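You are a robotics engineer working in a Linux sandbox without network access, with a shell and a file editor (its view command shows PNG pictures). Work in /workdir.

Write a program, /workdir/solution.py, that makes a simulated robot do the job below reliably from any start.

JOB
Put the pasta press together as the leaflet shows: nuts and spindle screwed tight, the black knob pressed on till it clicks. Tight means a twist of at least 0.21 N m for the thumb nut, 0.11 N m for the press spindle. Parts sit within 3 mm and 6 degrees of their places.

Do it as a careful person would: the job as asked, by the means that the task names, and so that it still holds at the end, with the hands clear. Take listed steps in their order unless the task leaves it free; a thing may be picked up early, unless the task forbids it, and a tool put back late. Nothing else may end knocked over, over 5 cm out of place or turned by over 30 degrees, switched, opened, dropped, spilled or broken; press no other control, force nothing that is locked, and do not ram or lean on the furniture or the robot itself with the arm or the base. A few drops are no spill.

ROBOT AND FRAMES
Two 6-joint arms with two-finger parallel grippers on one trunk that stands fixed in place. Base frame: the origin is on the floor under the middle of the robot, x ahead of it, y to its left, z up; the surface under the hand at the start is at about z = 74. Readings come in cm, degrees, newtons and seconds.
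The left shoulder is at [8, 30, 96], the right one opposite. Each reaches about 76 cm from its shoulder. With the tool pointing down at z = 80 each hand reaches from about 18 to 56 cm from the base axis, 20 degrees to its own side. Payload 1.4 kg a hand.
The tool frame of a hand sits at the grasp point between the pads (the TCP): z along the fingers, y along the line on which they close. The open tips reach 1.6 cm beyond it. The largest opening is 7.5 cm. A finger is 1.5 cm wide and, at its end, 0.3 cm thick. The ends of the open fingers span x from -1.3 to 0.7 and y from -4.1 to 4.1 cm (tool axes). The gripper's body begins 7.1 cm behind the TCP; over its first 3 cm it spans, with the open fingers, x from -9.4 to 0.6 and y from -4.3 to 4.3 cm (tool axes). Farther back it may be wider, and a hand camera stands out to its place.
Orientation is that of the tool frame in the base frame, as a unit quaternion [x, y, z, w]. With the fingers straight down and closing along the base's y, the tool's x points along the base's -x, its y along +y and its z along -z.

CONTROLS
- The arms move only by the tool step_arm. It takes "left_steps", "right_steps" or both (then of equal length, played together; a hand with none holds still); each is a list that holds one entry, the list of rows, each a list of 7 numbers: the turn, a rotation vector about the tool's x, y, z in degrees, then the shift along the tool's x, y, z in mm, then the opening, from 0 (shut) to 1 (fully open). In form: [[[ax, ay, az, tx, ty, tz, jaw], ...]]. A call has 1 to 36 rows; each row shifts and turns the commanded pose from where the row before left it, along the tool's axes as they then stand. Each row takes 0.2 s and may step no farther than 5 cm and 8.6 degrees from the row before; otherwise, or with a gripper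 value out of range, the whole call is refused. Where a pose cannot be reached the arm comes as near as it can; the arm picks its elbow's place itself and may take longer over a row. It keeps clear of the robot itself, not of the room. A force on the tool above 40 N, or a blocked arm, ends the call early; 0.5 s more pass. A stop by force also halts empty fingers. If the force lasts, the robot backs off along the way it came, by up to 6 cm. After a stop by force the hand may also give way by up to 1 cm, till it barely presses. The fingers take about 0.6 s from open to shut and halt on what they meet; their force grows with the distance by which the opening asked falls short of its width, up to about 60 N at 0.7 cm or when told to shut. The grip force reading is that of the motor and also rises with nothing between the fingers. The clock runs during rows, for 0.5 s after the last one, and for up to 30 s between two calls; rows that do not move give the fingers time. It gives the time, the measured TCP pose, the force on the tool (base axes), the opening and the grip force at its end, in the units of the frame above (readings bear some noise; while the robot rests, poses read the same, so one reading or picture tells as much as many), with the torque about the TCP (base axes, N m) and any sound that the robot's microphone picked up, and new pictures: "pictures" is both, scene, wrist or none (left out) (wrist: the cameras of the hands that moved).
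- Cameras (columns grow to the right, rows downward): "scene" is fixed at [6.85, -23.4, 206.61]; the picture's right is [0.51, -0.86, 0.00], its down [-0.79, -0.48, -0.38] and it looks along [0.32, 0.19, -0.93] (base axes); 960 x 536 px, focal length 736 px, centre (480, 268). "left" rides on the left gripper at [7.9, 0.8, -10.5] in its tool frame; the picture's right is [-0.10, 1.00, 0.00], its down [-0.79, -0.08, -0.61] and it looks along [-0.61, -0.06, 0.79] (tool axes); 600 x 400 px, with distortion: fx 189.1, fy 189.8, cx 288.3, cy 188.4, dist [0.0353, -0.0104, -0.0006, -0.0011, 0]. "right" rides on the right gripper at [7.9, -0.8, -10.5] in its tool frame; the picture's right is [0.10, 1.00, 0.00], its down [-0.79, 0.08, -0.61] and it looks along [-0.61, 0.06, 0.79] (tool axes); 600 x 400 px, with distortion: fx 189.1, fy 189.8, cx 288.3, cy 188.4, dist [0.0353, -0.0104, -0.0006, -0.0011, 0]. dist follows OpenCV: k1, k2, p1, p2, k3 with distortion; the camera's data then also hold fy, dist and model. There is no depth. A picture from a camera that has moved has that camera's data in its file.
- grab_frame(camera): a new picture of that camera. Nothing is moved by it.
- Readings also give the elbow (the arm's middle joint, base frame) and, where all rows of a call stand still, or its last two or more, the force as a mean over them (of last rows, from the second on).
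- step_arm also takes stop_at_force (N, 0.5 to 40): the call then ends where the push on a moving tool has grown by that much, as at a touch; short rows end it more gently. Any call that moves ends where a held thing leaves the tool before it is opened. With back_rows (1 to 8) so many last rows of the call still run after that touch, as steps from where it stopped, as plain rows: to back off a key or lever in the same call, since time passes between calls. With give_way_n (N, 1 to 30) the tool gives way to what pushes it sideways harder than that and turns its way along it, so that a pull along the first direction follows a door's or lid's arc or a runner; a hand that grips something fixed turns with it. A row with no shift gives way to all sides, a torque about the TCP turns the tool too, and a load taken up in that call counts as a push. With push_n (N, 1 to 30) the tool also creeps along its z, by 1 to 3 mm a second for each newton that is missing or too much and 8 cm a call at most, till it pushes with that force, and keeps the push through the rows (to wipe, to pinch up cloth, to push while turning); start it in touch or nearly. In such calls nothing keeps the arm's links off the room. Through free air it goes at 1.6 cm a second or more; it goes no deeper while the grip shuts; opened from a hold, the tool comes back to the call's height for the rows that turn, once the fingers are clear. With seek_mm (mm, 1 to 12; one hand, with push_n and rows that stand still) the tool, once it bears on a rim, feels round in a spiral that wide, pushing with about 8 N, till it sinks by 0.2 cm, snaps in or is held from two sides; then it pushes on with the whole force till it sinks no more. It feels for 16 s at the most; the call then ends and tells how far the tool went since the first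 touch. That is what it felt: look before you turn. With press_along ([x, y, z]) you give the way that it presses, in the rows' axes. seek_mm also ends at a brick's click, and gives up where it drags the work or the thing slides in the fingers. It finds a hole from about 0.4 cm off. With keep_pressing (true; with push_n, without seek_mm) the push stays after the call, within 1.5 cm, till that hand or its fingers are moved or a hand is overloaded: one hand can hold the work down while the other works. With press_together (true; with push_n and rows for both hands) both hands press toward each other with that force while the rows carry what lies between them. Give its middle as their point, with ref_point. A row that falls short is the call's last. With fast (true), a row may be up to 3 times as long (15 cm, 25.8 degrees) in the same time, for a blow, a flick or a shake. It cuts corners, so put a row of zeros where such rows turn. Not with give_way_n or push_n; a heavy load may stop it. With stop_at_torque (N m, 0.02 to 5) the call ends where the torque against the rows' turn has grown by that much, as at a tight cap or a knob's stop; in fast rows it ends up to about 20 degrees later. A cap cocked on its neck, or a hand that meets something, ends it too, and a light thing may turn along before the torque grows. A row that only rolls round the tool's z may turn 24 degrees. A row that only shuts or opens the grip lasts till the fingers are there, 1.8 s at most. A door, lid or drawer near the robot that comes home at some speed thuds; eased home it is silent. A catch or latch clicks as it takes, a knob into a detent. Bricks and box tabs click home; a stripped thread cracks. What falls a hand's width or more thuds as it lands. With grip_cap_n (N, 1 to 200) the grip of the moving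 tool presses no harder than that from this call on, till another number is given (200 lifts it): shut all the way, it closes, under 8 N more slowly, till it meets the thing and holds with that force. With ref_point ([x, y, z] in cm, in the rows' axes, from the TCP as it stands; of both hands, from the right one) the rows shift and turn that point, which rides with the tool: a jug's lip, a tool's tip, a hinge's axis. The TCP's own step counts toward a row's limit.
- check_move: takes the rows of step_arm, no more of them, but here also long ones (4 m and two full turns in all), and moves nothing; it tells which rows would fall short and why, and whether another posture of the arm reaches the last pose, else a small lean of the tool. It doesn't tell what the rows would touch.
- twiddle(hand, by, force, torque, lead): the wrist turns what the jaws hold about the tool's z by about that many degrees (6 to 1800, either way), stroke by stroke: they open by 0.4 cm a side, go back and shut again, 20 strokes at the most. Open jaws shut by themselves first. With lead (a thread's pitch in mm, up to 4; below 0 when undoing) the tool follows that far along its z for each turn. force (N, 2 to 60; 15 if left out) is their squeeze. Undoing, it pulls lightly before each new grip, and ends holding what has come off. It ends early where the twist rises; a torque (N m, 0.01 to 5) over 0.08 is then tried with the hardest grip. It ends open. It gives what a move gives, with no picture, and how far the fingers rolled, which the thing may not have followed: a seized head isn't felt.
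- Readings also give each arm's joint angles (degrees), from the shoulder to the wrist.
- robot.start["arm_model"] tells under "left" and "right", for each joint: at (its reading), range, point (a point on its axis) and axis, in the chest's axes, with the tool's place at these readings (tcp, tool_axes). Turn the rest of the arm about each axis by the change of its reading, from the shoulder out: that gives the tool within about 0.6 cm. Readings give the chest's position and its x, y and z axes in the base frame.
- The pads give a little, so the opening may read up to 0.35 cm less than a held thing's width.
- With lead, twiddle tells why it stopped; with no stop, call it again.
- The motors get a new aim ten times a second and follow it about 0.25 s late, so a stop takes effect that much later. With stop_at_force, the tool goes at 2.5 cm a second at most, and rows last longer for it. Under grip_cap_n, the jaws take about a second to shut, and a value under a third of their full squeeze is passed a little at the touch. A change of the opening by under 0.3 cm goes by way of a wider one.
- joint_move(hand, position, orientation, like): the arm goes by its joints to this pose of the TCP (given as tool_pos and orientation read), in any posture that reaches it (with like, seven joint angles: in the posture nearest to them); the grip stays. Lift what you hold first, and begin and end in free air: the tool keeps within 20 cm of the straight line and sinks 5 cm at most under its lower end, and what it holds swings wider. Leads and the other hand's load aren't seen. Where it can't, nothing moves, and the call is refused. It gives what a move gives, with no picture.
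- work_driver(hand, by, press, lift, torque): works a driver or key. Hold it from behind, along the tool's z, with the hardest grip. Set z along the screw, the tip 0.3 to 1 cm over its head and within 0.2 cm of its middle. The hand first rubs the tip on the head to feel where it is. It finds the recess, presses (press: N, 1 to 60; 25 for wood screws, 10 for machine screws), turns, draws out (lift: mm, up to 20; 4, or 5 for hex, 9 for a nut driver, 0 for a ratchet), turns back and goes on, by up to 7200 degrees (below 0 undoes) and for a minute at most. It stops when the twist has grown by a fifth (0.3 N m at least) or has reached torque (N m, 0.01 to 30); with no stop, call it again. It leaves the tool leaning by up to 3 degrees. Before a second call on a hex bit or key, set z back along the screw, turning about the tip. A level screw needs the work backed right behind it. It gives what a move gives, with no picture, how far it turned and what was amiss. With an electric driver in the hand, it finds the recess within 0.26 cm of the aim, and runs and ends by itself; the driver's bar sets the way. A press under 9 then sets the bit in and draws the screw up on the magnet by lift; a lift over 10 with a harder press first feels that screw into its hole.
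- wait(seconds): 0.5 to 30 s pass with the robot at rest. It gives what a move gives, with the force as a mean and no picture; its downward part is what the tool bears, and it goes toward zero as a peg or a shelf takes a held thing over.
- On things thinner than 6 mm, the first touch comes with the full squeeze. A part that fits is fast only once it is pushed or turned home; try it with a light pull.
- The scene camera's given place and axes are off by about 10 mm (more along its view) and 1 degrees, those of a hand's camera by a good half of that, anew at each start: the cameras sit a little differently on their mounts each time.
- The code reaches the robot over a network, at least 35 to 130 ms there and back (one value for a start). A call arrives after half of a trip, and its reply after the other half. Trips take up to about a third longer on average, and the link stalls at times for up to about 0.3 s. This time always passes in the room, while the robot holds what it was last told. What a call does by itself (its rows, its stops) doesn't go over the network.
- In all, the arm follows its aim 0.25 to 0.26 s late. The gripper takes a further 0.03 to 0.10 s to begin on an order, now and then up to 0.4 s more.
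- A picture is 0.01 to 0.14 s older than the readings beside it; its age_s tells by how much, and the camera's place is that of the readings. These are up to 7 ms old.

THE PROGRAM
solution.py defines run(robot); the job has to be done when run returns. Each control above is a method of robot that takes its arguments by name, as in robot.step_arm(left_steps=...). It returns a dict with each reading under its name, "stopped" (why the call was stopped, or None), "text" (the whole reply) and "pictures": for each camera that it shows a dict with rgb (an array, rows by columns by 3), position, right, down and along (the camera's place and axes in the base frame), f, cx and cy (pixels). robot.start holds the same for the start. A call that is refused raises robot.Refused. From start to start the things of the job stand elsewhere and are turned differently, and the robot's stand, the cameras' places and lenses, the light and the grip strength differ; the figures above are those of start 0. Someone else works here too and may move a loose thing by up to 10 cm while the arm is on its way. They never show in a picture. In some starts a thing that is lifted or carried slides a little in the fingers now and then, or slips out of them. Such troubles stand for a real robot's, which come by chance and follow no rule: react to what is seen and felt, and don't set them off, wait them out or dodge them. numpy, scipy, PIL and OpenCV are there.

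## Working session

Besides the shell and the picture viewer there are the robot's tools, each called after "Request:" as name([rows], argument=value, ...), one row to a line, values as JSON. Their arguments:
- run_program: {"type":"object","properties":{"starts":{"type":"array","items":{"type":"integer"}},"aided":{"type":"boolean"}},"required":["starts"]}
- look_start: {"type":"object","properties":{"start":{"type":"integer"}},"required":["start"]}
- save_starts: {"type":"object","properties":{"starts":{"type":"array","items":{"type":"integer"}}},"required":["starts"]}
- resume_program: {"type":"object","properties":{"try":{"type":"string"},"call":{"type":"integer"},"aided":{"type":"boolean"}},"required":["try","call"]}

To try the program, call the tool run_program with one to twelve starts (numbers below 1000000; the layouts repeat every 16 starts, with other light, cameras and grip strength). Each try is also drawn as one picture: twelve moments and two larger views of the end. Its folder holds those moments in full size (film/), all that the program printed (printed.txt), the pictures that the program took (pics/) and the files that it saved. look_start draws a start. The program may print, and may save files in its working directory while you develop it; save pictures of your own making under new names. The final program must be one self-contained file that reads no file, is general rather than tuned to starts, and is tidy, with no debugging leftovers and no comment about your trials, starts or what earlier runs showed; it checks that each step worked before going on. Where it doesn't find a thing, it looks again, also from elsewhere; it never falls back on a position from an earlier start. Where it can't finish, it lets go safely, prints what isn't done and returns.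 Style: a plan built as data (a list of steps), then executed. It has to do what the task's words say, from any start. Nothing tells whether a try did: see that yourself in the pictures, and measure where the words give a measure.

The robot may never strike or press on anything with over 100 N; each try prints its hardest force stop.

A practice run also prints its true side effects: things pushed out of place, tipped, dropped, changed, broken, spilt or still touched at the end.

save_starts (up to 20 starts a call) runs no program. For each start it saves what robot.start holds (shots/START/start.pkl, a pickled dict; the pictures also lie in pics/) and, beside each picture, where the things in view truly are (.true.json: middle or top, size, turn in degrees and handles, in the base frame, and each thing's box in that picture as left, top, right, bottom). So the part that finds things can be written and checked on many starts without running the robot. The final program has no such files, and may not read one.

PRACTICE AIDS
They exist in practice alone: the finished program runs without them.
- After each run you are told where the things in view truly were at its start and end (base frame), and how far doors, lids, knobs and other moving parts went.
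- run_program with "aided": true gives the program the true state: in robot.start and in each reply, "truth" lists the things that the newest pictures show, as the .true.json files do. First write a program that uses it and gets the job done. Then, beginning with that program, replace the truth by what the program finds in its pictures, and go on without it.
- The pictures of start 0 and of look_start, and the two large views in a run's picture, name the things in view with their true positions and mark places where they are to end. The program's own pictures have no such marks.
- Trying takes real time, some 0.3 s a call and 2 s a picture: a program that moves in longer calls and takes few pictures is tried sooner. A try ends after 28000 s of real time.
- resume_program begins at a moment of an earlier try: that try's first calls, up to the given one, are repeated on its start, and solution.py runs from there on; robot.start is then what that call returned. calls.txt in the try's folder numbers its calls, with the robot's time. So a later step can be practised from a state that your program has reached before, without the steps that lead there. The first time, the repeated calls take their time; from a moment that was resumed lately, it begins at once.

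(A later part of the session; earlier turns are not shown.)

```bash
cd /workdir && cat src/f_find.py src/g_plan.py src/h_hands.py
```

```text
from e_world import *  # build:drop

TILE = 8.0


def free_pixels(world, view):
    """Which pixels show neither the hand nor a thing that is known already."""
    picture, tool = view.picture, view.camera @ inv(view.arm.camera.local)
    bodies = [(thing.solids, thing.pose) for thing in world.known()] + [(PALM, tool)]
    bodies += [(FINGERS[side], tool @ frame(p=(0, side * view.reading[2] / 2, 0))) for side in (-1, 1)]
    grid = np.stack(np.meshgrid(*(np.arange(1.5, n, 4) for n in picture.size)), -1)
    rays = picture.rays(grid.reshape(-1, 2)) @ view.camera[:3, :3].T
    free = (cast(bodies, view.camera[:3, 3], rays)[2] < 0).reshape(grid.shape[:2])
    return np.pad(cv2.resize(free.astype(np.float32), picture.size.tolist())[2:-2, 2:-2], 2)


def square(half, step):
    line = np.arange(-half, half + step / 2, step)
    return np.stack(np.meshgrid(line, line, 0.0), -1).reshape(-1, 3)


def evidence(view, free, kind, pose, shifts, width):
    """For a pose under each shift: how well the picture shows the outline, and what share of it is in sight."""
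    picture, paint = view.picture, PAINT[kind]
    outline = Outline(picture, view.camera, [(SHAPES[kind], pose)], [0])
    if paint in SCORED:
        outline.keep(outline.inner == paint)
    if len(outline.body) < 12 or not picture.shows(outline.pixel, 7).all():
        return np.zeros((2, len(shifts)))
    outline.keep(slice(None, None, 1 + len(outline.body) // 90))
    pixels = picture.project(np.float32(outline.seen) + np.float32(shifts @ view.camera[:3, :3])[:, None])
    out = np.float32(width * outline.normal)
    if paint in SCORED:
        score = sample(picture.score[paint], pixels - out) - sample(picture.score[paint], pixels + out)
    else:
        jump, ripple = (np.abs(sample(picture.rgb, pixels + d) - sample(picture.rgb, pixels - d)) @ np.ones(3, np.float32)
                        for d in (out, out[:, ::-1] * np.float32([1, -1])))
        score = (jump - ripple) / (jump + 25.0)
    wood = np.maximum(0.3 + 0.7 * sample(picture.score[ROOM], pixels + 2 * out), outline.outer != ROOM)
    sight = sample(free, pixels - out)
    return np.array([(np.maximum(score, 0) * wood * sight).mean(1), sight.mean(1)])


def apart(found):
    """The best of each cluster among (score, pose), best first."""
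    best = []
    for score, pose in sorted(found, key=lambda entry: -entry[0])[:200]:
        if all(np.linalg.norm(pose[:3, 3] - other[:3, 3]) > 2.0 for _, other in best):
            best.append((score, pose))
    return best


def sweep(world, view, free, kind, rests, width):
    """Slide a thing's outline over the table, in each of its resting poses, as one view sees it."""
    picture, to_camera = view.picture, inv(view.camera)
    hint = picture.score[PAINT[kind]] if PAINT[kind] in SCORED else cv2.dilate(1 - picture.score[ROOM], np.ones((11, 11)))
    hint = cv2.blur(hint * free, (7, 7))
    tiles = apply(world.trunk.pose, [(x, y, 0) for x in np.arange(20, 78, TILE) for y in np.arange(-52, 53, TILE)])
    for tile in tiles * [1, 1, 0]:
        grid = square(0.55 * TILE, 1.3 * width * max(apply(to_camera, tile)[2], 15.0) / picture.focal[0])
        for rest in rests:
            marks = apply(to_camera, tile + grid + apply(rest, MARK[kind]))
            pixels = picture.project(marks)
            likely = grid[(marks[:, 2] > 5) & (np.linalg.norm(marks, axis=1) < 55) & picture.shows(pixels, 6)
                          & (sample(hint, pixels[None])[0] > 0.25)]
            if len(likely):
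                middle = likely.mean(0)
                score, sight = evidence(view, free, kind, shifted(rest, tile + middle), likely - middle, width)
                score /= np.maximum(sight, 0.75)
                yield score.max(), shifted(rest, tile + likely[score.argmax()])


def scan(world, views, kind, rests, width=1.6):
    """Likely poses of a thing on the table, scored by all the views together, best first."""
    masks = [free_pixels(world, view) for view in views]
    found, shifts = [], square(0.45, 0.15)
    for view, free in zip(views, masks):
        for _, pose in apart(sweep(world, view, free, kind, rests, width))[:3]:
            score, sight = sum(evidence(*pair, kind, pose, shifts, width) for pair in zip(views, masks))
            score /= sight + 0.5
            found.append((score.max(), shifted(pose, shifts[score.argmax()])))
    return apart(found)


def turned(rest, period, step):
    return [frame(turn("z", yaw)) @ rest for yaw in np.arange(-period / 2, period / 2, step)] or [rest]


def find_base(world, views):
    """Tie each arm to the press's base. Returns whether both have seen it."""
    base = world.things["base"]
    for hand in ("right", "left"):
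        arm, found, base.known = world.arms[hand], [], False
        for view in views:
            if view.arm is arm and not arm.tied:
                world.recall(view)
                found += [(score, view, inv(view.camera) @ pose)
                          for score, pose in scan(world, [view], "base", turned(np.eye(4), 180, 10), 4.0)[:1]]
        base.known = True
        for _, view, seen in sorted(found, key=lambda entry: -entry[0]):
            world.recall(view)
            if not world.arms[OTHER[hand]].tied:
                world.trunk.put(inv(view.camera @ seen) @ world.trunk.pose, (0.2, 0.2, 10), (8, 8, 0.5))
            arm.tied = world.fit(view, world.guess(view, base, seen), tries=3, need=base)
            if arm.tied:
                break
    return all(arm.tied for arm in world.arms.values())


def find_thing(world, views, thing, rests):
    """Look for a thing on the table, and take the first place that the views bear out."""
    thing.known = False
    found = scan(world, views, thing.kind, rests)
    for score, pose in found[:3]:
        thing.known = score > 0.15
        thing.put(pose, (0, 0, 5), (0.4, 0.4, 0))
        for view in sorted(views, key=lambda v: np.linalg.norm(v.camera[:3, 3] - pose[:3, 3])) if thing.known else ():
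            world.recall(view)
            if world.fit(view, need=thing):
                thing.debug = (round(float(score), 2), [round(float(s), 2) for s, p in found if p is not pose][:2], view.support[thing])  # build:drop
                return True
        thing.known = False
    return False
from f_find import *  # build:drop
from functools import cache

PINCH = np.array([-0.3, 0.0, 0.9])
JOINT_LEVER = np.array([0.9, 0.9, 0.7, 0.45, 0.3, 0.2])
ESCAPES = [UP] + [turn("z", yaw) @ [0.85, 0.0, 0.5] for yaw in range(0, 360, 45)]


class Trouble(Exception):
    """A step did not work out."""


def skin(solids, step=0.8):
    """Points spread over the edges and round faces of some solids."""
    points = []
    for solid in solids:
        if isinstance(solid, Hull):
            points += [solid.corners] + [along(*solid.corners[line], step)[0] for line in solid.lines]
            continue
        for a, b, _ in solid.faces():
            for r, z in np.linspace(a, b, 2 + int(np.linalg.norm(b - a) / step)):
                angle = np.linspace(0, 2 * np.pi, 6 + int(5 * r / step), endpoint=False)
                points.append(solid.at + np.c_[r * np.cos(angle), r * np.sin(angle), z + 0 * angle])
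    return np.unique(np.vstack(points).round(3), axis=0)


SKIN = {kind: skin(solids) for kind, solids in SHAPES.items()}


def hand_solids(opening):
    return PALM + BOOM + [Hull([(x, side * (opening / 2 + y), z) for z, near, far, thick in JAW_LEVELS[k:k + 2]
                                for x in (near, far) for y in (0, thick)], HIDDEN)
                          for k in range(len(JAW_LEVELS) - 1) for side in (-1, 1)]


def joint_margin(q):
    """Degrees left to the nearest joint limit; a nearly straight elbow counts as one."""
    return -np.inf if q is None else min((q - JOINT_RANGE[:, 0]).min(), (JOINT_RANGE[:, 1] - q).min(), q[2] - 26.0)


def pinch_pose(point, heading, lean):
    return tool_pose(point, heading, lean) @ frame(p=-PINCH)


class Space:
    """The room that one hand has, with what it holds, among the things and the other hand."""

    def __init__(self, world, arm, opening, without=(), other_poses=None):
        other = world.arms[OTHER[arm.hand]]
        things = [thing for thing in world.known() if thing not in without]
        self.arm, self.solids = arm, hand_solids(opening)
        self.load = [(thing.kind, thing.local) for thing in things if thing.parent is arm.tool]
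        self.corners = np.vstack([solid.corners for solid in self.solids] + [apply(local, SKIN[kind]) for kind, local in self.load])
        self.points = np.vstack([np.zeros((0, 3))] + [apply(thing.pose, SKIN[thing.kind]) for thing in things
                                                      if thing.parent is not arm.tool])
        self.walls = [(thing.solids[0], inv(thing.pose)) for thing in things if thing.kind == "leaflet"]
        cloud = skin(hand_solids(7.5), 2.0)
        self.rival = np.vstack([np.zeros((0, 3))] + [apply(pose, cloud) for pose in
                                                     ([other.tool.pose] if other_poses is None else other_poses)])

    def clearance(self, pose, enough=3.0):
        """The narrowest gap, in cm, with the tool at this pose."""
        corners = apply(pose, self.corners)
        gap = min([enough, corners[:, 2].min() + 0.8] + [wall.distance(apply(T, corners)).min() for wall, T in self.walls])
        for cloud, berth in ((self.points, 0.0), (self.rival, 2.0)):
            for solids, local in [(self.solids, np.eye(4))] + [(SHAPES[kind], local) for kind, local in self.load]:
                points = apply(inv(pose @ local), cloud)
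                reach = (points * points).sum(1)
                for solid in solids:
                    near = reach - 2 * points @ solid.centre < (solid.radius + max(gap, 0) + berth) ** 2 - solid.centre @ solid.centre
                    if near.any():
                        gap = min(gap, solid.distance(points[near]).min() - berth)
        return gap

    def escape(self, pose):
        """Poses that lead from a tight place upward into the open, always towards more room."""
        way = [pose]
        while len(way) < 9 and self.clearance(way[-1]) < 2.3:
            steps = [shifted(way[-1], step) for step in ESCAPES]
            steps = [step for step in steps if joint_margin(self.arm.joints_for(step)) > 1]
            room = [self.clearance(step) + 0.3 * (step[2, 3] - way[-1][2, 3]) for step in steps]
            if max(room, default=-np.inf) < self.clearance(way[-1]):
                break
            way.append(steps[np.argmax(room)])
        return way

    def route(self, goal):
        """Stretches of joint waypoints to a pose, each with its pace: out of the present place, across and in."""
        arm = self.arm
        out, into = self.escape(arm.tool.pose), self.escape(goal)
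        tight = [(pose[:3, 3], self.clearance(pose)) for pose in (out[-1], into[-1])]

        def clear(way, berth):
            for a, b in zip(way, way[1:]):
                line = np.linspace(a, b, 2 + int(np.abs(b - a) @ JOINT_LEVER / (berth + 0.5)))[1:]
                for q in line[np.argsort(np.arange(1, len(line) + 1) * 0.618 % 1)]:
                    pose = arm.pose_at(q)
                    need = min([berth] + [gap - 0.3 + 0.08 * berth * np.linalg.norm(pose[:3, 3] - p) for p, gap in tight])
                    if self.clearance(pose, need) < need:
                        return False
            return True

        def legs(pose):
            home, back, front = unit(np.array([arm.root() - pose[:3, 3], pose[:3, 0], -arm.parent.pose[:3, 0]]) * [1, 1, 0])
            for up in (0, 3, 6, 10, 14, 19):
                for aside in (0, 4 * home, 9 * home, 15 * home, 4 * back, 9 * back, 8 * front):
                    way = [arm.joints_for(shifted(pose, part * (up * UP + aside))) for part in (0, 0.25, 0.5, 0.75, 1)]
                    if way[0] is not None and min(map(joint_margin, way)) >= min(1, joint_margin(way[0])):
                        yield way

        exits, entries = list(legs(out[-1])) or [[arm.joints]], list(legs(into[-1]))
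        pairs = sorted(((i, j) for i in range(len(exits)) for j in range(len(entries))), key=lambda pair: np.linalg.norm(
            np.diff(exits[pair[0]] + entries[pair[1]][::-1], axis=0) * JOINT_LEVER, axis=1).sum())
        for berth in (2.5, 1.4, 0.7):
            open_exit, open_entry = (cache(lambda k, ways=ways: clear(ways[k], berth)) for ways in (exits, entries))
            for i, j in pairs:
                if open_exit(i) and open_entry(j) and clear([exits[i][-1], entries[j][-1]], berth):
                    return [([arm.joints_for(pose) for pose in out[1:]], 0.8), (exits[i] + entries[j][::-1], berth + 0.3),
                            ([arm.joints_for(pose) for pose in into[-2::-1]], 0.8)]
        raise Trouble(f"the {arm.hand} hand has no clear way")


def viewpoint(world, space, picture, targets, eyes, hiding=()):
    """The tool pose that best shows the target points, among eyes given as (place, merit)."""
    arm, options = space.arm, []
    bodies = [(thing.solids, thing.pose) for thing in world.known()] + list(hiding)
    for eye, merit in eyes:
        distance = np.linalg.norm(targets - eye, axis=1)
        unhidden = cast(bodies, eye, unit(targets - eye))[0] > distance - 4.0
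        for heading in arm.bearing(eye) + np.arange(-90, 91, 15):
            for lean in range(-15, 76, 15):
                pose = tool_pose(eye, heading, lean) @ frame(p=-arm.camera.local[:3, 3])
                seen = apply(inv(pose @ arm.camera.local), targets)
                shown = unhidden & (seen[:, 2] > 0) & picture.shows(picture.project(seen), 25)
                if shown.mean() > 0.4 and joint_margin(arm.joints_for(pose)) > 8 and arm.off_the_trunk(pose):
                    shown &= np.isinf(cast([(space.solids, pose)], eye, unit(targets - eye))[0])
                    options.append((merit + 2 * shown.mean() + unit(seen)[:, 2].mean(), pose))
    for _, pose in sorted(options, key=lambda option: -option[0]):
        if space.clearance(pose) >= 2.5:
            return pose
    raise Trouble(f"the {arm.hand} hand has no place to look from")
from g_plan import *  # build:drop

FULL_OPENING = 7.5
MOST_ROWS = 36
STIFFNESS = np.array([80.0, 80.0, 80.0, 10.0, 10.0, 10.0])
FRICTION = np.array([0.22, 0.65, 0.33, 0.3, 0.28, 0.27])
QUIVER = FRICTION * [2.2, 1.6, -2.2, -2.4, 2.4, 2.4]
RUN_UP = np.array([0.3, 0.4, 0.4, 0.6, 0.6, 0.6])


class Hands:
    """Moves the soft arms to true poses, and feeds every reading and picture to the world."""

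    def __init__(self, robot, world):
        self.robot, self.world, self.views = robot, world, {}
        self.take(robot.start)
        self.jaw = {hand: arm.opening for hand, arm in world.arms.items()}
        self.command = {hand: arm.read for hand, arm in world.arms.items()}
        for hand, arm in world.arms.items():
            arm.camera.local = inv(arm.read) @ Picture(robot.start["pictures"][hand]).given
            self.views[hand] = View(arm, robot.start["pictures"][hand])

    def take(self, reply):
        self.reply = reply
        for hand, arm in self.world.arms.items():
            read = frame(Rotation.from_quat(reply[hand + "_orientation"]).as_matrix(), reply[hand + "_tool_pos"])
            arm.follow(read, np.delete(reply[hand + "_joint angles"], 2), reply[hand + "_opening"])
        return reply

    def rows(self, hand, aim):
        """The rows that take the commanded pose to an aim, rounded as the robot rounds them."""
        step = untwist(inv(self.command[hand]) @ aim)
        count = 1 + int(max(np.linalg.norm(step[3:]) / 4.5, np.degrees(np.linalg.norm(step[:3])) / 8.0))
        for left in range(count, 0, -1):
            step = untwist(inv(self.command[hand]) @ aim) / left
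            degrees, mm = np.degrees(step[:3]).round(2), (10 * step[3:]).round(1)
            self.command[hand] = self.command[hand] @ twist(np.r_[np.radians(degrees), mm / 10])
            yield [*degrees.tolist(), *mm.tolist(), float(np.clip(self.jaw[hand] / FULL_OPENING, 0, 1))]

    def play(self, hand, aims, **options):
        """Command one pose after the other. Returns why the arm stopped early, if it did."""
        for first in range(0, len(aims), MOST_ROWS - 6):
            rows = [row for aim in aims[first:first + MOST_ROWS - 6] for row in self.rows(hand, aim)]
            stopped = self.take(self.robot.step_arm(**{hand + "_steps": [rows]}, **options))["stopped"]
            if stopped:
                self.command[hand] = self.world.arms[hand].read
                return stopped
        return None

    def set_jaw(self, hand, opening, **options):
        self.jaw[hand] = opening
        self.play(hand, [self.command[hand]] * 2, **options)

    def snap(self, *hands):
        rows = {hand + "_steps": [list(self.rows(hand, self.command[hand]))] for hand in hands}
        pictures = self.take(self.robot.step_arm(pictures="wrist", **rows))["pictures"]
        self.views.update({hand: View(self.world.arms[hand], pictures[hand]) for hand in hands})
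        return [self.views[hand] for hand in hands]

    def aim(self, hand, joints, push=0.0):
        """The command under which the arm rests at these joint angles, bears its load and pushes down with it."""
        tool, points, axes = forward(hand, joints)
        for thing in self.world.held(hand):
            lever = apply(tool @ thing.local, MARK[thing.kind] * UP / 2) - points
            torque = (np.cross(lever / 100, (WEIGHT[thing.kind] - push) * UP) * axes).sum(1)
            tool = forward(hand, joints + np.degrees(torque / STIFFNESS))[0]
        return tool

    def follow(self, hand, waypoints, pace=3.0, push=0.0, quiver=0.0, **options):
        """Run through joint waypoints at about `pace` cm a row. Friction is met by leading each joint, or by a quiver."""
        corners = np.array([self.world.arms[hand].joints_now()] + list(waypoints))
        fine = np.vstack([corners[:1]] + [np.linspace(a, b, 2 + int(np.abs(b - a).max() / 3))[1:] for a, b in zip(corners, corners[1:])])
        poses = [forward(hand, q)[0] for q in fine]
        steps = np.array([untwist(inv(a) @ b) for a, b in zip(poses, poses[1:])])
        cost = np.maximum(np.linalg.norm(steps[:, 3:], axis=1) / pace, np.degrees(np.linalg.norm(steps[:, :3], axis=1)) / min(6.0, 8 * pace))
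        clock = np.r_[0, np.cumsum(cost + 1e-9)]
        times = np.linspace(0, clock[-1], 2 + int(clock[-1]))
        path = np.column_stack([np.interp(times, clock, column) for column in fine.T])
        drags = [np.zeros(6)]
        for change in np.diff(path, axis=0):
            drags.append(np.clip(drags[-1] + change / 0.15, -1, 1))
        led = path[1:] + FRICTION * drags[1:] * (1 - 0.6 * quiver)
        if quiver:
            led = [q + quiver * (-1) ** k * QUIVER for k, q in enumerate([*led, led[-1], led[-1]])] + [led[-1]]
        return self.play(hand, [self.aim(hand, q, push) for q in led], **options)

    def reach(self, hand, pose):
        joints = self.world.arms[hand].joints_for(pose)
        if joint_margin(joints) < -8:
            raise Trouble(f"the {hand} hand does not reach")
        return joints

    def glide(self, hand, *poses, pace=1.0, **options):
        """Move in straight lines through true poses."""
        waypoints = []
        for a, b in zip((self.world.arms[hand].tool.pose,) + poses, poses):
            step = untwist(inv(a) @ b)
            count = 1 + int(np.linalg.norm(step * [10, 10, 10, 1, 1, 1]))
            waypoints += [self.reach(hand, a @ twist(step * (k + 1) / count)) for k in range(count)]
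        return self.follow(hand, waypoints, pace, **options)

    def sink_to(self, hand, pose):
        """Come down slowly to a pose in free air, each joint from the side that it keeps when the tool sinks on."""
        goal, near, far = (self.reach(hand, shifted(pose, up * UP)) for up in (0, 0.6, 1.1))
        if not self.follow(hand, [far + np.where(far > goal + 0.02, RUN_UP, -RUN_UP), near, goal], pace=0.18):
            miss = untwist(inv(forward(hand, goal)[0]) @ self.world.arms[hand].read)
            note("    settle miss", forward(hand, goal)[0][:3, :3] @ miss[3:] * 10, np.degrees(miss[:3]))  # dev
            size = np.linalg.norm(miss[3:])
            self.command[hand] = self.command[hand] @ twist(miss * size / (size + 0.15))

    def travel(self, hand, goal, without=()):
        """Go to a pose by a clear way."""
        arm = self.world.arms[hand]
        space = Space(self.world, arm, max(arm.opening, self.jaw[hand]), without)
        for waypoints, pace in space.route(goal):
            if waypoints and (stopped := self.follow(hand, waypoints, pace)):
                raise Trouble(f"the {hand} hand was stopped on its way: {stopped}")
```

```bash
cd /workdir && cat src/i_job.py src/x_dev.py src/x_exp.py src/x_run.py; cat build.py tmp/off.py tmp/sub.py tmp/m3.py
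```

```text
from h_hands import *  # build:drop
from collections import namedtuple

Grip = namedtuple("Grip", "height width top")
GRIPS = {"die": Grip(1.8, 4.6, 2.0), "barrel": Grip(7.3, 5.6, 8.5), "piston": Grip(3.6, 2.2, 4.2), "yoke": Grip(1.4, 3.6, 2.2),
         "nut": Grip(1.4, 3.0, 1.6), "spindle": Grip(6.6, 2.8, 8.0), "wheel": Grip(2.1, 2.8, 2.3), "knob": Grip(1.4, 2.2, 2.1)}
Step = namedtuple("Step", "part hand y entry stop seat tip", defaults=[0])
PLAN = [Step("die", "left", 0, 6.0, 5.35, 4.95, 10), Step("barrel", "left", 0, 6.95, 5.65, 5.65), Step("piston", "left", 0, 14.15, 10.8, 6.95),
        Step("yoke", "right", 0, 17.65, 14.15, 14.15), Step("left nut", "left", POST_Y, 17.65, 15.95, 15.95), Step("right nut", "right", -POST_Y, 17.65, 15.95, 15.95),
        Step("spindle", "right", 0, 16.3, 11.3, 11.3), Step("wheel", "right", 0, 22.3, 18.9, 18.9), Step("knob", "left", 0, 22.3, 21.2, 21.2)]
NAMES = ["base", "leaflet", "yoke", "wheel", "die", "piston", "barrel", "spindle", "stand", "knob", "left nut", "right nut"]
SURVEY = [((32, 23, 96), -12, 0), ((44, 17, 95.5), -15, 18), ((44, 28, 95), 5, 15)]


def spot(step, z):
    return np.array([0.0, step.y, z])


class Job:
    def __init__(self, robot):
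        self.world = World(NAMES)
        self.hands = Hands(robot, self.world)

    def survey(self):
        world, hands = self.world, self.hands
        views = list(hands.views.values())
        for (x, y, z), heading, lean in SURVEY:
            for hand, s in SIDE.items():
                hands.follow(hand, [inverse(hand, tool_pose((x, -s * y - 3, z), -s * heading, lean))])
                hands.jaw[hand] = max(hands.jaw[hand] - 3.5, 0.2)
            views += hands.snap(*SIDE)
        if not find_base(world, views[:2] + views[4:6]) and not find_base(world, views):
            raise Trouble("the base is not in sight")
        self.refit(views)
        for score, pose in scan(world, views[2:6], "leaflet's foot", turned(np.eye(4), 60, 3), 2.0)[:1]:
            world.things["leaflet"].known = score > 0.4
            world.things["leaflet"].put(pose, 0, 0)
        for name in NAMES[2:]:
            thing = world.things[name]
            if name != "stand":
                found = find_thing(world, views, thing, turned(frame(p=UP * 0.8 * (name == "spindle")), TURN_PERIOD.get(thing.kind, 0), 8))
                note(name, found, thing.pose[:3, 3])  # dev
        left, right, stand = (world.things[name] for name in ("left nut", "right nut", "stand"))
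        if left.pose[1, 3] < right.pose[1, 3]:
            world.things.update({"left nut": right, "right nut": left})
        stand.known = True
        stand.put(frame(p=world.things["spindle"].pose[:3, 3] * [1, 1, 0]), (0, 0, 10), (0.2, 0.2, 0))
        self.refit(views)

    def refit(self, views):
        for view in views:
            self.world.recall(view)
            self.world.fit(view)

    def look(self, *hands):
        for thing in self.world.known():
            if thing.parent is not None:
                thing.loosen(0.7, 0.06)
            elif thing.kind in GRIPS:
                thing.loosen((0, 0, 0.5), (0.04, 0.04, 0))
        views = self.hands.snap(*hands)
        for view in views:
            self.world.fit(view)
        dev_look(self, views)  # dev
        return views

    def choose_grip(self, step):
        world, thing, arm = self.world, self.world.things[step.part], self.world.arms[step.hand]
        grip = GRIPS[thing.kind]

        def best(pose, lean, space, rise, headings=None):
            point, options = apply(pose, grip.height * UP), []
            bearing = arm.bearing(point)
            if headings is None:
                headings = azimuth(pose[:3, 1]) + np.array([0, 180]) if thing.kind == "yoke" else bearing + np.arange(-70, 71, 5)
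            for heading in headings:
                poses = [pinch_pose(point + up * UP, heading, lean) for up in (0, rise / 2, rise)]
                margin = min(joint_margin(arm.joints_for(p)) for p in poses)
                if margin > 2:
                    gap = min(space.clearance(p) for p in poses)
                    options.append((0.7 / max(gap + 0.3, 1e-3) + 10 / margin + abs(wrap(heading - bearing)) / 200, heading, gap, margin))
            return min(options, default=(np.inf, 0))

        wide, narrow = (Space(world, arm, min(grip.width + extra, FULL_OPENING), [thing], []) for extra in (2.0, 0.6))
        options = []
        for lean in range(15, 56, 5):
            pick, place = best(thing.pose, lean, wide, 4), best(frame(p=spot(step, step.stop)), lean + step.tip, narrow, step.entry - step.stop + 2.5, [0] if thing.kind in ("die", "barrel", "piston") else None)
            options.append((pick[0] + place[0] + lean / 40, lean, pick[1], place[1]))
            note("  lean", lean, np.array(pick), np.array(place))  # dev
        return min(options)[1:]

    def pick(self, step, lean, heading):
        world, hands, hand = self.world, self.hands, step.hand
        thing, arm = world.things[step.part], world.arms[step.hand]
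        grip = GRIPS[thing.kind]
        hands.set_jaw(hand, min(grip.width + 2.0, FULL_OPENING))

        def aim(up):
            turn_by = wrap(azimuth(thing.pose[:3, 1]) - heading, 180) if thing.kind == "yoke" else 0
            return pinch_pose(apply(thing.pose, (grip.height + up) * UP), heading + turn_by, lean)

        hands.travel(hand, aim(grip.top - grip.height + 3.5))
        for up in (grip.top - grip.height + 1.6, 0):
            view, = self.look(hand)
            if not view.confirms(thing):
                raise Trouble("moved")
            hands.glide(hand, aim(up), pace=0.4)
        for _ in range(3):
            self.look(hand)
            if np.linalg.norm(aim(0)[:3, 3] - arm.tool.pose[:3, 3]) < 0.16:
                break
            hands.sink_to(hand, aim(0))
        note("pick error", untwist(inv(aim(0)) @ arm.tool.pose) * [57, 57, 57, 10, 10, 10])  # dev
        hands.set_jaw(hand, 0.0)
        note("opening", arm.opening, hands.reply[hand + "_grip_force"])  # dev
        thing.put(thing.pose, 2.0, 0.15, arm.tool)
        goal = shifted(arm.tool.pose, (4.5 if thing.kind == "spindle" else 3) * UP)
        hands.glide(hand, goal, pace=0.6)
        dev_weigh(self, hand, goal)  # dev
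        self.look(hand)

    def observe(self, step, poses):
        world, hand = self.world, OTHER[step.hand]
        middle, kind = spot(step, step.entry), world.things[step.part].kind
        targets = np.vstack([middle + box(*zip(SKIN[kind].min(0) - 1, SKIN[kind].max(0) + 1), ROOM).corners, [(0, 0, 6), (-5, -8, 1), (-5, 8, 1)]])
        heading = azimuth(-poses[0][:3, 0])
        eyes = [(middle + turn("z", a) @ [-r, 0, up], abs(np.sin(np.radians(a - heading))) - r / 15)
                for a in -SIDE[step.hand] * np.arange(0, 91, 15) for r, up in ((17, 7), (21, 8), (25, 10))]
        goal = viewpoint(world, Space(world, world.arms[hand], 0, other_poses=poses), self.hands.views[hand].picture, targets, eyes)
        note("observer", apply(goal, world.arms[hand].camera.local[:3, 3]), goal[:3, 3], goal[:3, 2])  # dev
        self.hands.jaw[hand] = 0.2
        self.hands.travel(hand, goal)

    def carrying_pose(self, step, z, heading):
        """The tool pose that holds the step's part over its place, with its foot at this height."""
        thing, level = self.world.things[step.part], turn("z", heading) @ DOWN
        axis = level @ thing.local[:3, 2]
        R = turn("y", -step.tip) @ rot(unit(np.cross(axis, UP)) * np.arccos(np.clip(axis[2], -1, 1))) @ level
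        if thing.kind == "yoke":
            R = turn("z", -wrap(azimuth(R @ thing.local[:3, 0]), 180)) @ R
        return frame(R, spot(step, z) - R @ thing.local[:3, 3])

    def steer(self, step, z, heading):
        """Bring the held part to a height over its place, watched by both hands' cameras."""
        thing = self.world.things[step.part]

        def there(within):
            miss = spot(step, z) - thing.pose[:3, 3]
            return np.linalg.norm(miss[:2]) < within and abs(miss[2]) < 0.2

        for _ in range(5):
            self.look(OTHER[step.hand], step.hand)
            if there(0.06):
                return
            for _ in range(3):
                self.hands.sink_to(step.hand, self.carrying_pose(step, z, heading))
                if there(0.05):
                    break

    def enter(self, step, heading, depth):
        """Lower the part till it has entered its place; where it meets a rim, feel round for the opening."""
        hands, thing = self.hands, self.world.things[step.part]
        inside, rim = (self.carrying_pose(step, step.entry - d, heading) for d in (depth, 0))
        hands.glide(step.hand, inside, pace=0.18)
        note("  enter", thing.pose[:3, 3], hands.reply[step.hand + "_contact_force"])  # dev
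        if thing.pose[2, 3] > step.entry - depth / 2:
            self.look(OTHER[step.hand], step.hand)  # dev
            spiral = [shifted(rim, turn("z", a) @ [0.08 + a / 3600, 0, 0]) for a in range(0, 1081, 45)]
            hands.glide(step.hand, shifted(rim, 0.2 * UP), rim, pace=0.18)
            hands.glide(step.hand, *spiral, rim, inside, pace=0.12, push=3.0, quiver=0.5)
            note("  spiral", thing.pose[:3, 3], hands.reply[step.hand + "_contact_force"])  # dev
        return thing.pose[2, 3] < step.entry - depth / 2
import pickle, time
np.set_printoptions(precision=2, suppress=True, linewidth=220)
CALLS = open('calls.pkl', 'wb')
KEEP = True
LOG = open('log.txt', 'w')
def note(*a):
    print(*[round(float(x), 2) if isinstance(x, float) else x for x in a], file=LOG, flush=True)
def overlay(w, v, name, k=2, extra=()):
    b, l = w.scene(v.arm); pic = v.picture
    o = Outline(pic, v.arm.camera.pose, b, range(len(l))); off, q = o.match(pic, np.full(len(o.body), 1.0))
    im = cv2.resize(np.clip(pic.rgb, 0, 255).astype(np.uint8)[..., ::-1], None, fx=k, fy=k, interpolation=cv2.INTER_CUBIC).copy()
    for i, p in enumerate(o.pixel):
        c = (0, 255, 0) if (q[i] > 0.1 and abs(off[i]) < 1) else (255, 255, 0) if q[i] > 0.1 else (255, 0, 255)
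        cv2.circle(im, tuple(int(x) for x in ((p + .5) * k - .5) * 16), 8, c, -1, cv2.LINE_AA, 4)
    cv2.imwrite(name + '.jpg', im[::-1, ::-1], [cv2.IMWRITE_JPEG_QUALITY, 92])
TRUE = {'die': 'pasta die', 'barrel': 'press barrel', 'piston': 'press piston', 'yoke': 'press yoke', 'wheel': 'hand wheel', 'nut': 'thumb nut', 'spindle': 'press spindle', 'knob': 'spindle knob'}
class Spy:
    def __init__(self, robot, n=0):
        self.r, self.n, self.start, self.Refused = robot, n, robot.start, robot.Refused
    def __getattr__(self, name):
        def call(**kw):
            self.n += 1
            r = getattr(self.r, name)(**kw)
            pickle.dump((self.n, kw, {k: v for k, v in r.items() if k != 'pictures'}), CALLS); CALLS.flush()
            extra = [l for l in r['text'].split('\n') if not l.startswith(('time_s', 'left_', 'right_', 'chest', 'left joints', 'right joints', 'stops so far'))]
            opts = {k: v for k, v in kw.items() if not k.endswith('_steps') and k not in ('pictures', 'press_along')}
            if (extra and 'pictures' not in kw) or r['stopped'] or opts:
                h = 'left' if 'left_steps' in kw else 'right'
                note(f'  #{self.n}', opts, '|'.join(extra)[:400], 'F', r[h + '_contact_force'], 'M', r[h + '_ft_torque'], 'op', r[h + '_opening'])
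            return r
        return call
def dev_look(job, views):
    n = job.hands.robot.n; th = getattr(job, 'focus', None)
    for v in views: overlay(job.world, v, f'o{n:04d}{v.arm.hand[0]}')
    if KEEP: dev_pack(None);pickle.dump((job.world,{v.arm.hand:job.hands.reply['pictures'][v.arm.hand] for v in views},job.hands.reply.get('truth')),open(f'v{n:04d}.pkl','wb'))
    if th is None: return
    P = th.pose
    T = [(np.r_[np.subtract(t['centre'][:2], (50, -5)), t['foot_top_z'][0] - 74], t['tilt'], t['yaw']) for t in job.hands.reply.get('truth', []) if t['name'] == TRUE[th.kind]]
    t = min(T, key=lambda t: np.linalg.norm(t[0] - P[:3, 3])) if T else ()
    note(f'  #{n} look', th.kind, P[:3, 3], np.degrees(P[:2, 2]).round(1), round(azimuth(P[:3, 0])) if th.kind in TURN_PERIOD else '', *['%d/%d' % v.support.get(th, (0, 0)) for v in views], 'base', *['%d/%d' % v.support[job.world.things['base']] for v in views], 'true', *t)
def save(job, name):
    r, v = job.hands.robot, job.hands.views
    job.hands.robot = None; job.hands.views = None
    pickle.dump((r.n, dev_pack(job)), open(name + '.pkl', 'wb')); job.hands.robot = r; job.hands.views = v
    note('SAVED', name, 'call', r.n, 't', job.hands.reply['time_s'])
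def dev_pack(job):
    import sys, types
    m = sys.modules.setdefault(Job.__module__, types.ModuleType(Job.__module__))
    for k, c in list(globals().items()):
        if isinstance(c, type): setattr(m, k, c)
    return job
def load(robot, path):
    dev_pack(None)
    n, job = pickle.load(open('/workdir/runs/' + path + '.pkl', 'rb'))
    job.hands.robot = Spy(robot, n); job.hands.take(robot.start); job.hands.views = {}; job.hands.snap(*SIDE)
    return job
def dev_weigh(job,h,goal):
    H=job.hands;arm=job.world.arms[h];th=job.world.held(h)[0];est=[]
    q=H.reach(h,goal)
    for k in range(3):
        H.play(h,[H.aim(h,q+l*QUIVER) for l in [0,*np.linspace(1.3,.5,14)*np.tile([1,-1],7),0]])
        a=(inverse(h,H.aim(h,q,0))-inverse(h,H.aim(h,q,1)))/FRICTION;b=(inverse(h,H.command[h])-arm.joints+[0,.1,.1,0,0,0])/FRICTION
        est.append(a@b/(a@a))
    note('WEIGHT',th.kind,np.array(est))
def park(job,hand):
    job.hands.travel(hand, job.world.trunk.pose @ tool_pose((36,-SIDE[hand]*30,96),0,15))
def fetch(job,step):
    H=job.hands;w=job.world;th=job.focus=w.things[step.part];h=step.hand;arm=w.arms[h]
    note('==',step.part)
    lean,hp,hs=job.choose_grip(step);note('grip',lean,hp,hs)
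    park(job,OTHER[h])
    for k in range(2):
        try: job.pick(step,lean,hp);break
        except Trouble as e:
            if k: raise
            note('trouble',e);park(job,h);th.known=False;vs=job.look(*SIDE);find_thing(w,vs,th,turned(np.eye(4),TURN_PERIOD.get(th.kind,0),8));lean,hp,hs=job.choose_grip(step)
    job.observe(step,[job.carrying_pose(step,z,hs+d) for z in(step.stop,step.entry+3) for d in((0,-45,45) if th.kind in('nut','spindle') else (0,))])
    H.travel(h,job.carrying_pose(step,step.entry+1.5,hs))
    job.steer(step,step.entry+0.5,hs);job.hs=hs;job.lean=lean
    save(job,step.part.replace(' ','')+'_over')
def insert(job,step):
    H=job.hands;w=job.world;th=w.things[step.part];h=step.hand;hs=job.hs
    for k in range(3):
        ok=job.enter(step,hs,0.65);job.look(OTHER[h],h)
        if ok: break
        job.steer(step,step.entry+0.5,hs)
    else: raise Trouble('no entry')
    H.glide(h,job.carrying_pose(step,step.stop,hs),pace=0.25,quiver=0.4);job.look(OTHER[h],h)
    note('  down',H.reply[h+'_contact_force'])
def release(job,step):
    H=job.hands;w=job.world;th=w.things[step.part];h=step.hand;arm=w.arms[h]
    H.glide(h,arm.tool.pose,push=WEIGHT[th.kind],quiver=0.4)
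    H.set_jaw(h,arm.opening+0.9);th.put(frame(turn('z',azimuth(th.pose[:3,0])),spot(step,step.seat)),(0,0,1),(0.1,0.1,0.02))
    job.look(OTHER[h],h)
    H.glide(h,shifted(arm.tool.pose,3*UP));park(job,h);job.look(OTHER[h],h)
    save(job,step.part.replace(' ','')+'_done')
def truth_of(job,th):
    T=[t for t in job.hands.reply.get('truth',[]) if t['name']==TRUE[th.kind]]
    return min([(np.linalg.norm(np.subtract(t['centre'],(50,-5,74))-th.pose[:3,3]),np.subtract(t['centre'],(50,-5,74)),t['tilt'],t['yaw']) for t in T],key=lambda t:t[0],default=[0])[1:]
def span(job,step,z):
    w=job.world;th=w.things[step.part];arm=w.arms[step.hand];g=GRIPS[th.kind]
    sp=Space(w,arm,g.width+1.2,[th],[])
    for lean in range(25,61,5):
        ok=[hd for hd in range(-180,180,5) for P in [pinch_pose(spot(step,z+g.height),hd,lean)] if joint_margin(arm.joints_for(P))>6 and sp.clearance(P)>0.1]
        note('span',lean,ok[:1],ok[-1:],len(ok)*5)
def strokes(job,step,n,a,b,lean,torque):
    H=job.hands;w=job.world;th=w.things[step.part];h=step.hand;arm=w.arms[h];g=GRIPS[th.kind]
    hd=job.hs
    for k in range(n):
        z=th.pose[2,3]
        st=H.glide(h,*[job.carrying_pose(step,z,x) for x in np.linspace(hd,b,12)],pace=0.6,push=3,stop_at_torque=torque)
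        job.look(OTHER[h],h);note('stroke',k,st,truth_of(job,th))
        if st: break
        H.glide(h,arm.tool.pose,push=WEIGHT[th.kind])
        H.set_jaw(h,g.width+1.2);th.put(frame(p=spot(step,th.pose[2,3])),0,(0.03,0.03,0.2))
        z=th.pose[2,3];H.glide(h,*[pinch_pose(spot(step,z+g.height),x,lean) for x in np.linspace(b,a,12)]);job.look(OTHER[h],h)
        H.glide(h,pinch_pose(apply(th.pose,g.height*UP),a,lean),pace=0.2)
        H.set_jaw(h,0);th.put(th.pose,1,0.1,arm.tool);hd=a
def run(robot):
    job=load(robot,'016_start5/yoke_done')
    for th in job.world.things.values(): th.solids=SHAPES[th.kind]
    try:
        step=PLAN[4];span(job,step,16.5);span(job,PLAN[5],16.5);span(job,PLAN[6],15);span(job,PLAN[6],11.3)
        fetch(job,step);job.enter(step,job.hs,0.65);job.look('right','left')
        job.hands.glide('left',job.carrying_pose(step,16.2,job.hs),pace=0.2,quiver=0.4);job.look('right','left');note(job.hands.reply['left_contact_force'])
        save(job,'nut_on')
        strokes(job,step,8,10,-80,40,0.3)
    except Trouble as e: note('FAILED',e)
    save(job,'failed')
"""python build.py [extra.py ...]: joins src/[a-w]_*.py (and the extras) into solution.py"""
import glob,sys,re
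files=sorted(glob.glob('src/[a-w]_*.py'))+sys.argv[1:]
dev=len(sys.argv)>1
imports,body=[],[]
for f in files:
    lines=[]
    for l in open(f).read().split('\n'):
        if l.endswith('# build:drop') or (l.endswith('# dev') and not dev): continue
        if re.match(r'(import|from) \w',l):
            if l not in imports: imports.append(l)
            continue
        lines.append(l)
    body.append('\n'.join(lines).strip('\n'))
head=open('src/header.txt').read() if glob.glob('src/header.txt') else ''
open('solution.py','w').write(head+'\n'.join(sorted(imports,key=lambda l:(l.split()[1].split('.')[0] in('cv2','numpy','scipy'),l.startswith('from'),l)))+'\n\n'+'\n\n\n'.join(body)+'\n')
compile(open('solution.py').read(),'solution.py','exec')
import sys,os,pickle,types,time,subprocess
os.chdir('/workdir/tmp')
m=types.ModuleType('<run_path>');sys.modules['<run_path>']=m
src=open('/workdir/solution.py').read()
exec(compile(src,'/workdir/solution.py','exec'),m.__dict__)
m.note=lambda *a:print(*a)
globals().update({k:v for k,v in m.__dict__.items() if not k.startswith('__')})
def J(path): return pickle.load(open('/workdir/runs/'+path+'.pkl','rb'))[1]
def sub(f,a,b):
    f='/workdir/src/'+f if '/' not in f else f
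    s=open(f).read();assert s.count(a)==1,(f,a,s.count(a));open(f,'w').write(s.replace(a,b))
import sys,cv2,numpy as np,glob
# m3.py RUN name[:x,y,w] ... ; montage of overlays (coordinates in the 2x upright picture)
d=sorted(glob.glob('runs/'+sys.argv[1]+'*'))[0];ims=[]
W=900 if len(sys.argv)<=6 else 640
for a in sys.argv[2:]:
    n,_,c=a.partition(':');im=cv2.imread(f'{d}/o{int(n[:-1]):04d}{n[-1]}.jpg')
    if c: x,y,w=map(int,c.split(','));im=cv2.getRectSubPix(im,(w,w*2//3),(x,y))
    im=cv2.resize(im,(W,W*2//3),interpolation=cv2.INTER_AREA if im.shape[1]>W else cv2.INTER_CUBIC);cv2.putText(im,n,(5,20),0,0.6,(255,255,0),2);ims.append(im)
cols=min(len(ims),2 if W==900 else 3)
while len(ims)%cols: ims.append(ims[0]*0)
cv2.imwrite('tmp/a.png',np.vstack([np.hstack(ims[i:i+cols]) for i in range(0,len(ims),cols)]))
```

View /workdir/start0/pics/000_scene.png

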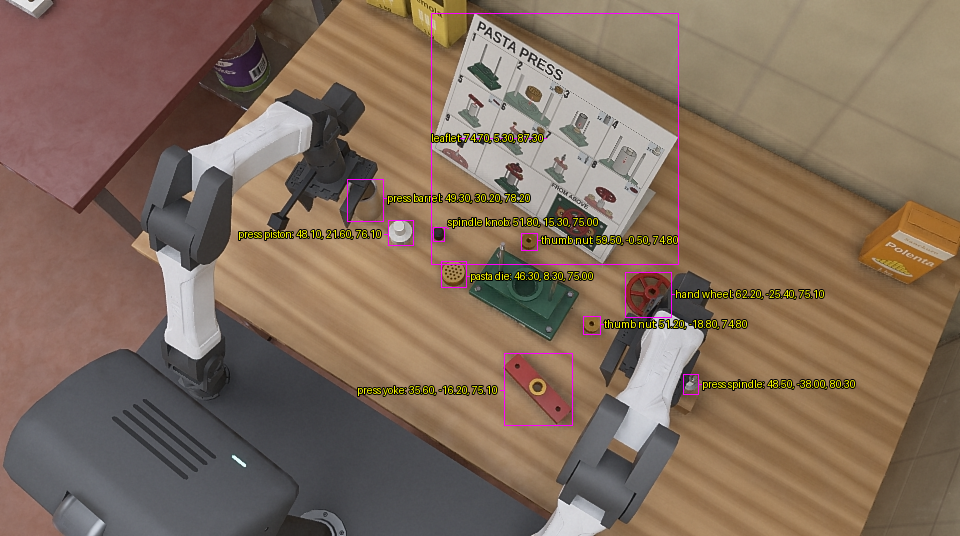

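```bash
cd /workdir && ls runs/017_start5 | head -80; grep -v '^  lean\|settle' runs/017_start5/log.txt | tail -70 | cut -c1-260; tail -5 runs/017_start5/calls.txt; ls tmp
```

```text
calls.pkl
calls.txt
failed.pkl
film
film.png
leftnut_over.pkl
log.txt
nut_on.pkl
o0165l.jpg
o0167l.jpg
o0169l.jpg
o0171l.jpg
o0173l.jpg
o0179l.jpg
o0183l.jpg
o0183r.jpg
o0187l.jpg
o0187r.jpg
o0189l.jpg
o0189r.jpg
o0191l.jpg
o0191r.jpg
o0193l.jpg
o0193r.jpg
o0195l.jpg
o0195r.jpg
o0199l.jpg
o0199r.jpg
o0203l.jpg
o0203r.jpg
o0207l.jpg
o0207r.jpg
o0211l.jpg
o0211r.jpg
o0215l.jpg
o0215r.jpg
o0219l.jpg
o0219r.jpg
o0223l.jpg
o0223r.jpg
o0227l.jpg
o0227r.jpg
o0231l.jpg
o0231r.jpg
o0235l.jpg
o0235r.jpg
o0239l.jpg
o0239r.jpg
o0243l.jpg
o0243r.jpg
o0247l.jpg
o0247r.jpg
o0251l.jpg
o0251r.jpg
o0255l.jpg
o0255r.jpg
pics
printed.txt
solution.py
v0165.pkl
v0167.pkl
v0169.pkl
v0171.pkl
v0173.pkl
v0179.pkl
v0183.pkl
v0187.pkl
v0189.pkl
v0191.pkl
v0193.pkl
v0195.pkl
v0199.pkl
v0203.pkl
v0207.pkl
v0211.pkl
v0215.pkl
v0219.pkl
v0223.pkl
v0227.pkl
v0231.pkl
span 25 [-15] [75] 95
span 30 [-25] [85] 115
span 35 [-30] [90] 125
span 40 [-35] [95] 135
span 45 [-40] [95] 140
span 50 [-40] [100] 145
span 55 [-40] [100] 145
span 60 [-40] [100] 145
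span 25 [-35] [90] 130
span 30 [-40] [95] 140
span 35 [-40] [100] 145
span 40 [-40] [100] 145
span 45 [-45] [100] 150
span 50 [-45] [100] 150
span 55 [-45] [105] 155
span 60 [-45] [105] 155
== left nut
grip 30 -21.81 -19.02
  #165 look nut [ 3.96 15.77  0.  ] [0. 0.]  63/68 base 249/296 true [ 3.9 15.8  0. ] 0 -85.0
  #167 look nut [ 3.96 15.79  0.  ] [0. 0.]  61/72 base 227/310 true [ 3.9 15.8  0. ] 0 -85.0
  #169 look nut [ 3.99 15.81  0.  ] [0. 0.]  69/70 base 218/317 true [ 3.9 15.8  0. ] 0 -85.0
  #171 look nut [ 4.01 15.83  0.  ] [0. 0.]  76/78 base 223/319 true [ 3.9 15.8  0. ] 0 -85.0
  #173 look nut [ 4.02 15.83  0.  ] [0. 0.]  69/73 base 222/319 true [ 3.9 15.8  0. ] 0 -85.0
pick error [-0.06 -0.12 -0.13 -0.47 -0.62 -0.78]
opening 2.7 53.3
WEIGHT nut [0.43 0.91 1.12]
  #179 look nut [ 3.83 15.78  2.73] [ 0.9 -0.1]  59/61 base 247/304 true [ 3.8 15.8  2.8] 1 -86.0
observer [ -6.47 -18.95  27.65] [  1.75 -14.4   19.79] [ 0.24  0.11 -0.97]
  #183 look nut [ 0.05  5.3  19.02] [0.7 0.2]  20/30 56/62 base 190/219 196/236 true [ 0.   5.2 19. ] 0 -84.0
  #187 look nut [ 0.05  5.28 18.09] [0.5 0. ]  24/26 55/61 base 195/218 202/245 true [ 0.   5.3 18. ] 1 -84.0
  #189 look nut [ 0.02  5.21 18.16] [-0.1  0.1]  23/26 54/62 base 187/215 218/251 true [ 0.   5.2 18.1] 1 -84.0
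SAVED leftnut_over call 189 t 438.9
  enter [ 0.01  5.26 16.86] [1.6, -0.1, 0.4]
  #191 look nut [-0.02  5.25 16.86] [ 0.1 -0. ]  27/28 57/60 base 175/204 224/261 true [ 0.   5.2 16.8] 1 -84.0
  #193 look nut [ 0.03  5.23 16.73] [0.  0.4]  23/25 56/60 base 174/201 229/262 true [ 0.   5.2 16.7] 0 -84.0
[0.0, 0.8, 0.4]
SAVED nut_on call 193 t 445.6
  #194 {'stop_at_torque': 0.3}  F [-3.9, 1.8, 0.8] M [-0.16, -0.12, 0.07] op 2.69
  #195 look nut [ 0.02  5.2  16.71] [0.4 0.1]  29/35 42/51 base 172/201 175/191 true [ 0.   5.2 16.7] 0 -146.0
stroke 0 None (array([ 0. ,  5.2, 17.5]), 0, -146.0)
  #199 look nut [ 0.02  5.24 16.72] [0. 0.]  16/20 39/71 base 176/205 225/262 true [ 0.   5.2 16.7] 0 -146.0
  #202 {'stop_at_torque': 0.3}  F [-2.6, -0.3, 1.5] M [0.15, -0.01, 0.08] op 2.68
  #203 look nut [ 0.01  5.23 16.66] [ 1.2 -0.1]  26/33 28/48 base 176/203 177/206 true [ 0.   5.2 16.7] 0 124.0
stroke 1 None (array([ 0. ,  5.2, 17.5]), 0, 124.0)
  #207 look nut [ 0.02  5.21 16.67] [0. 0.]  12/18 37/65 base 174/203 215/257 true [ 0.   5.2 16.7] 0 124.0
  #210 {'stop_at_torque': 0.3}  F [-4.1, 1.4, 1.4] M [0.0, -0.15, 0.02] op 2.68
  #211 look nut [ 0.    5.22 16.64] [ 1.1 -0.8]  28/35 41/49 base 178/205 195/206 true [ 0.   5.2 16.7] 0 33.0
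stroke 2 None (array([ 0. ,  5.2, 17.5]), 0, 33.0)
  #215 look nut [ 0.02  5.22 16.65] [0. 0.]  17/19 42/68 base 179/208 222/258 true [ 0.   5.2 16.7] 0 33.0
  #218 {'stop_at_torque': 0.3}  F [-3.3, 0.2, 2.2] M [-0.01, -0.14, 0.02] op 2.68
  #219 look nut [ 0.01  5.22 16.61] [ 0.9 -0.4]  31/38 37/52 base 177/209 186/209 true [ 0.   5.2 16.6] 0 -57.0
stroke 3 None (array([ 0. ,  5.2, 17.4]), 0, -57.0)
  #223 look nut [ 0.02  5.22 16.64] [0. 0.]  17/21 43/66 base 178/210 223/259 true [ 0.   5.2 16.6] 0 -57.0
  #226 {'stop_at_torque': 0.3}  F [-5.3, 0.9, 0.7] M [-0.05, -0.32, 0.03] op 2.68
  #227 look nut [ 0.01  5.24 16.58] [ 0.6 -0.6]  33/39 39/49 base 177/206 187/204 true [ 0.   5.2 16.6] 0 -147.0
stroke 4 None (array([ 0. ,  5.2, 17.4]), 0, -147.0)
  #231 look nut [ 0.02  5.2  16.59] [0. 0.]  20/23 36/64 base 181/207 223/260 true [ 0.   5.2 16.6] 0 -147.0
  #234 {'stop_at_torque': 0.3}  F [-3.5, 0.2, 1.1] M [-0.04, -0.2, 0.02] op 2.68
  #235 look nut [-0.    5.2  16.54] [ 1.1 -0.6]  31/36 39/51 base 175/204 184/203 true [ 0.   5.2 16.6] 0 123.0
stroke 5 None (array([ 0. ,  5.2, 17.4]), 0, 123.0)
  #239 look nut [ 0.03  5.22 16.57] [0. 0.]  21/22 39/71 base 183/206 228/263 true [ 0.   5.2 16.6] 0 123.0
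  #242 {'stop_at_torque': 0.3}  F [-2.2, 0.5, 0.2] M [-0.11, -0.12, 0.05] op 2.68
  #243 look nut [ 0.01  5.24 16.53] [ 0.6 -0.7]  33/35 37/48 base 178/206 184/202 true [ 0.   5.2 16.5] 0 33.0
stroke 6 None (array([ 0. ,  5.2, 17.3]), 0, 33.0)
  #247 look nut [ 0.01  5.24 16.53] [0. 0.]  19/21 40/67 base 181/207 225/262 true [ 0.   5.2 16.5] 0 33.0
  #250 {'stop_at_torque': 0.3}  F [-0.2, -0.4, 0.4] M [0.05, -0.09, 0.09] op 2.68
  #251 look nut [ 0.01  5.23 16.5 ] [ 1.1 -0.7]  30/36 47/57 base 184/209 183/201 true [ 0.   5.2 16.5] 0 -57.0
stroke 7 None (array([ 0. ,  5.2, 17.3]), 0, -57.0)
  #255 look nut [ 0.01  5.21 16.51] [0. 0.]  17/21 39/67 base 179/211 224/259 true [ 0.   5.2 16.5] 0 -57.0
SAVED failed call 257 t 567.4
253 560.2 s step_arm
254 564.0 s step_arm
255 564.7 s step_arm
256 566.3 s step_arm
257 567.4 s step_arm
a.png
ba.pkl
ba.py
calls.pkl
crop.py
dev.py
k1.py
k2.py
k3.py
k4.py
leaf.png
log.txt
m0.png
m1.png
m2.png
m2.py
m3.png
m3.py
mont.py
o1
o2
off.py
sub.py
t1.py
t2.py
t3.py
t4.py
t5.py
t6.py
t7.py
t8.py
t9.py
```

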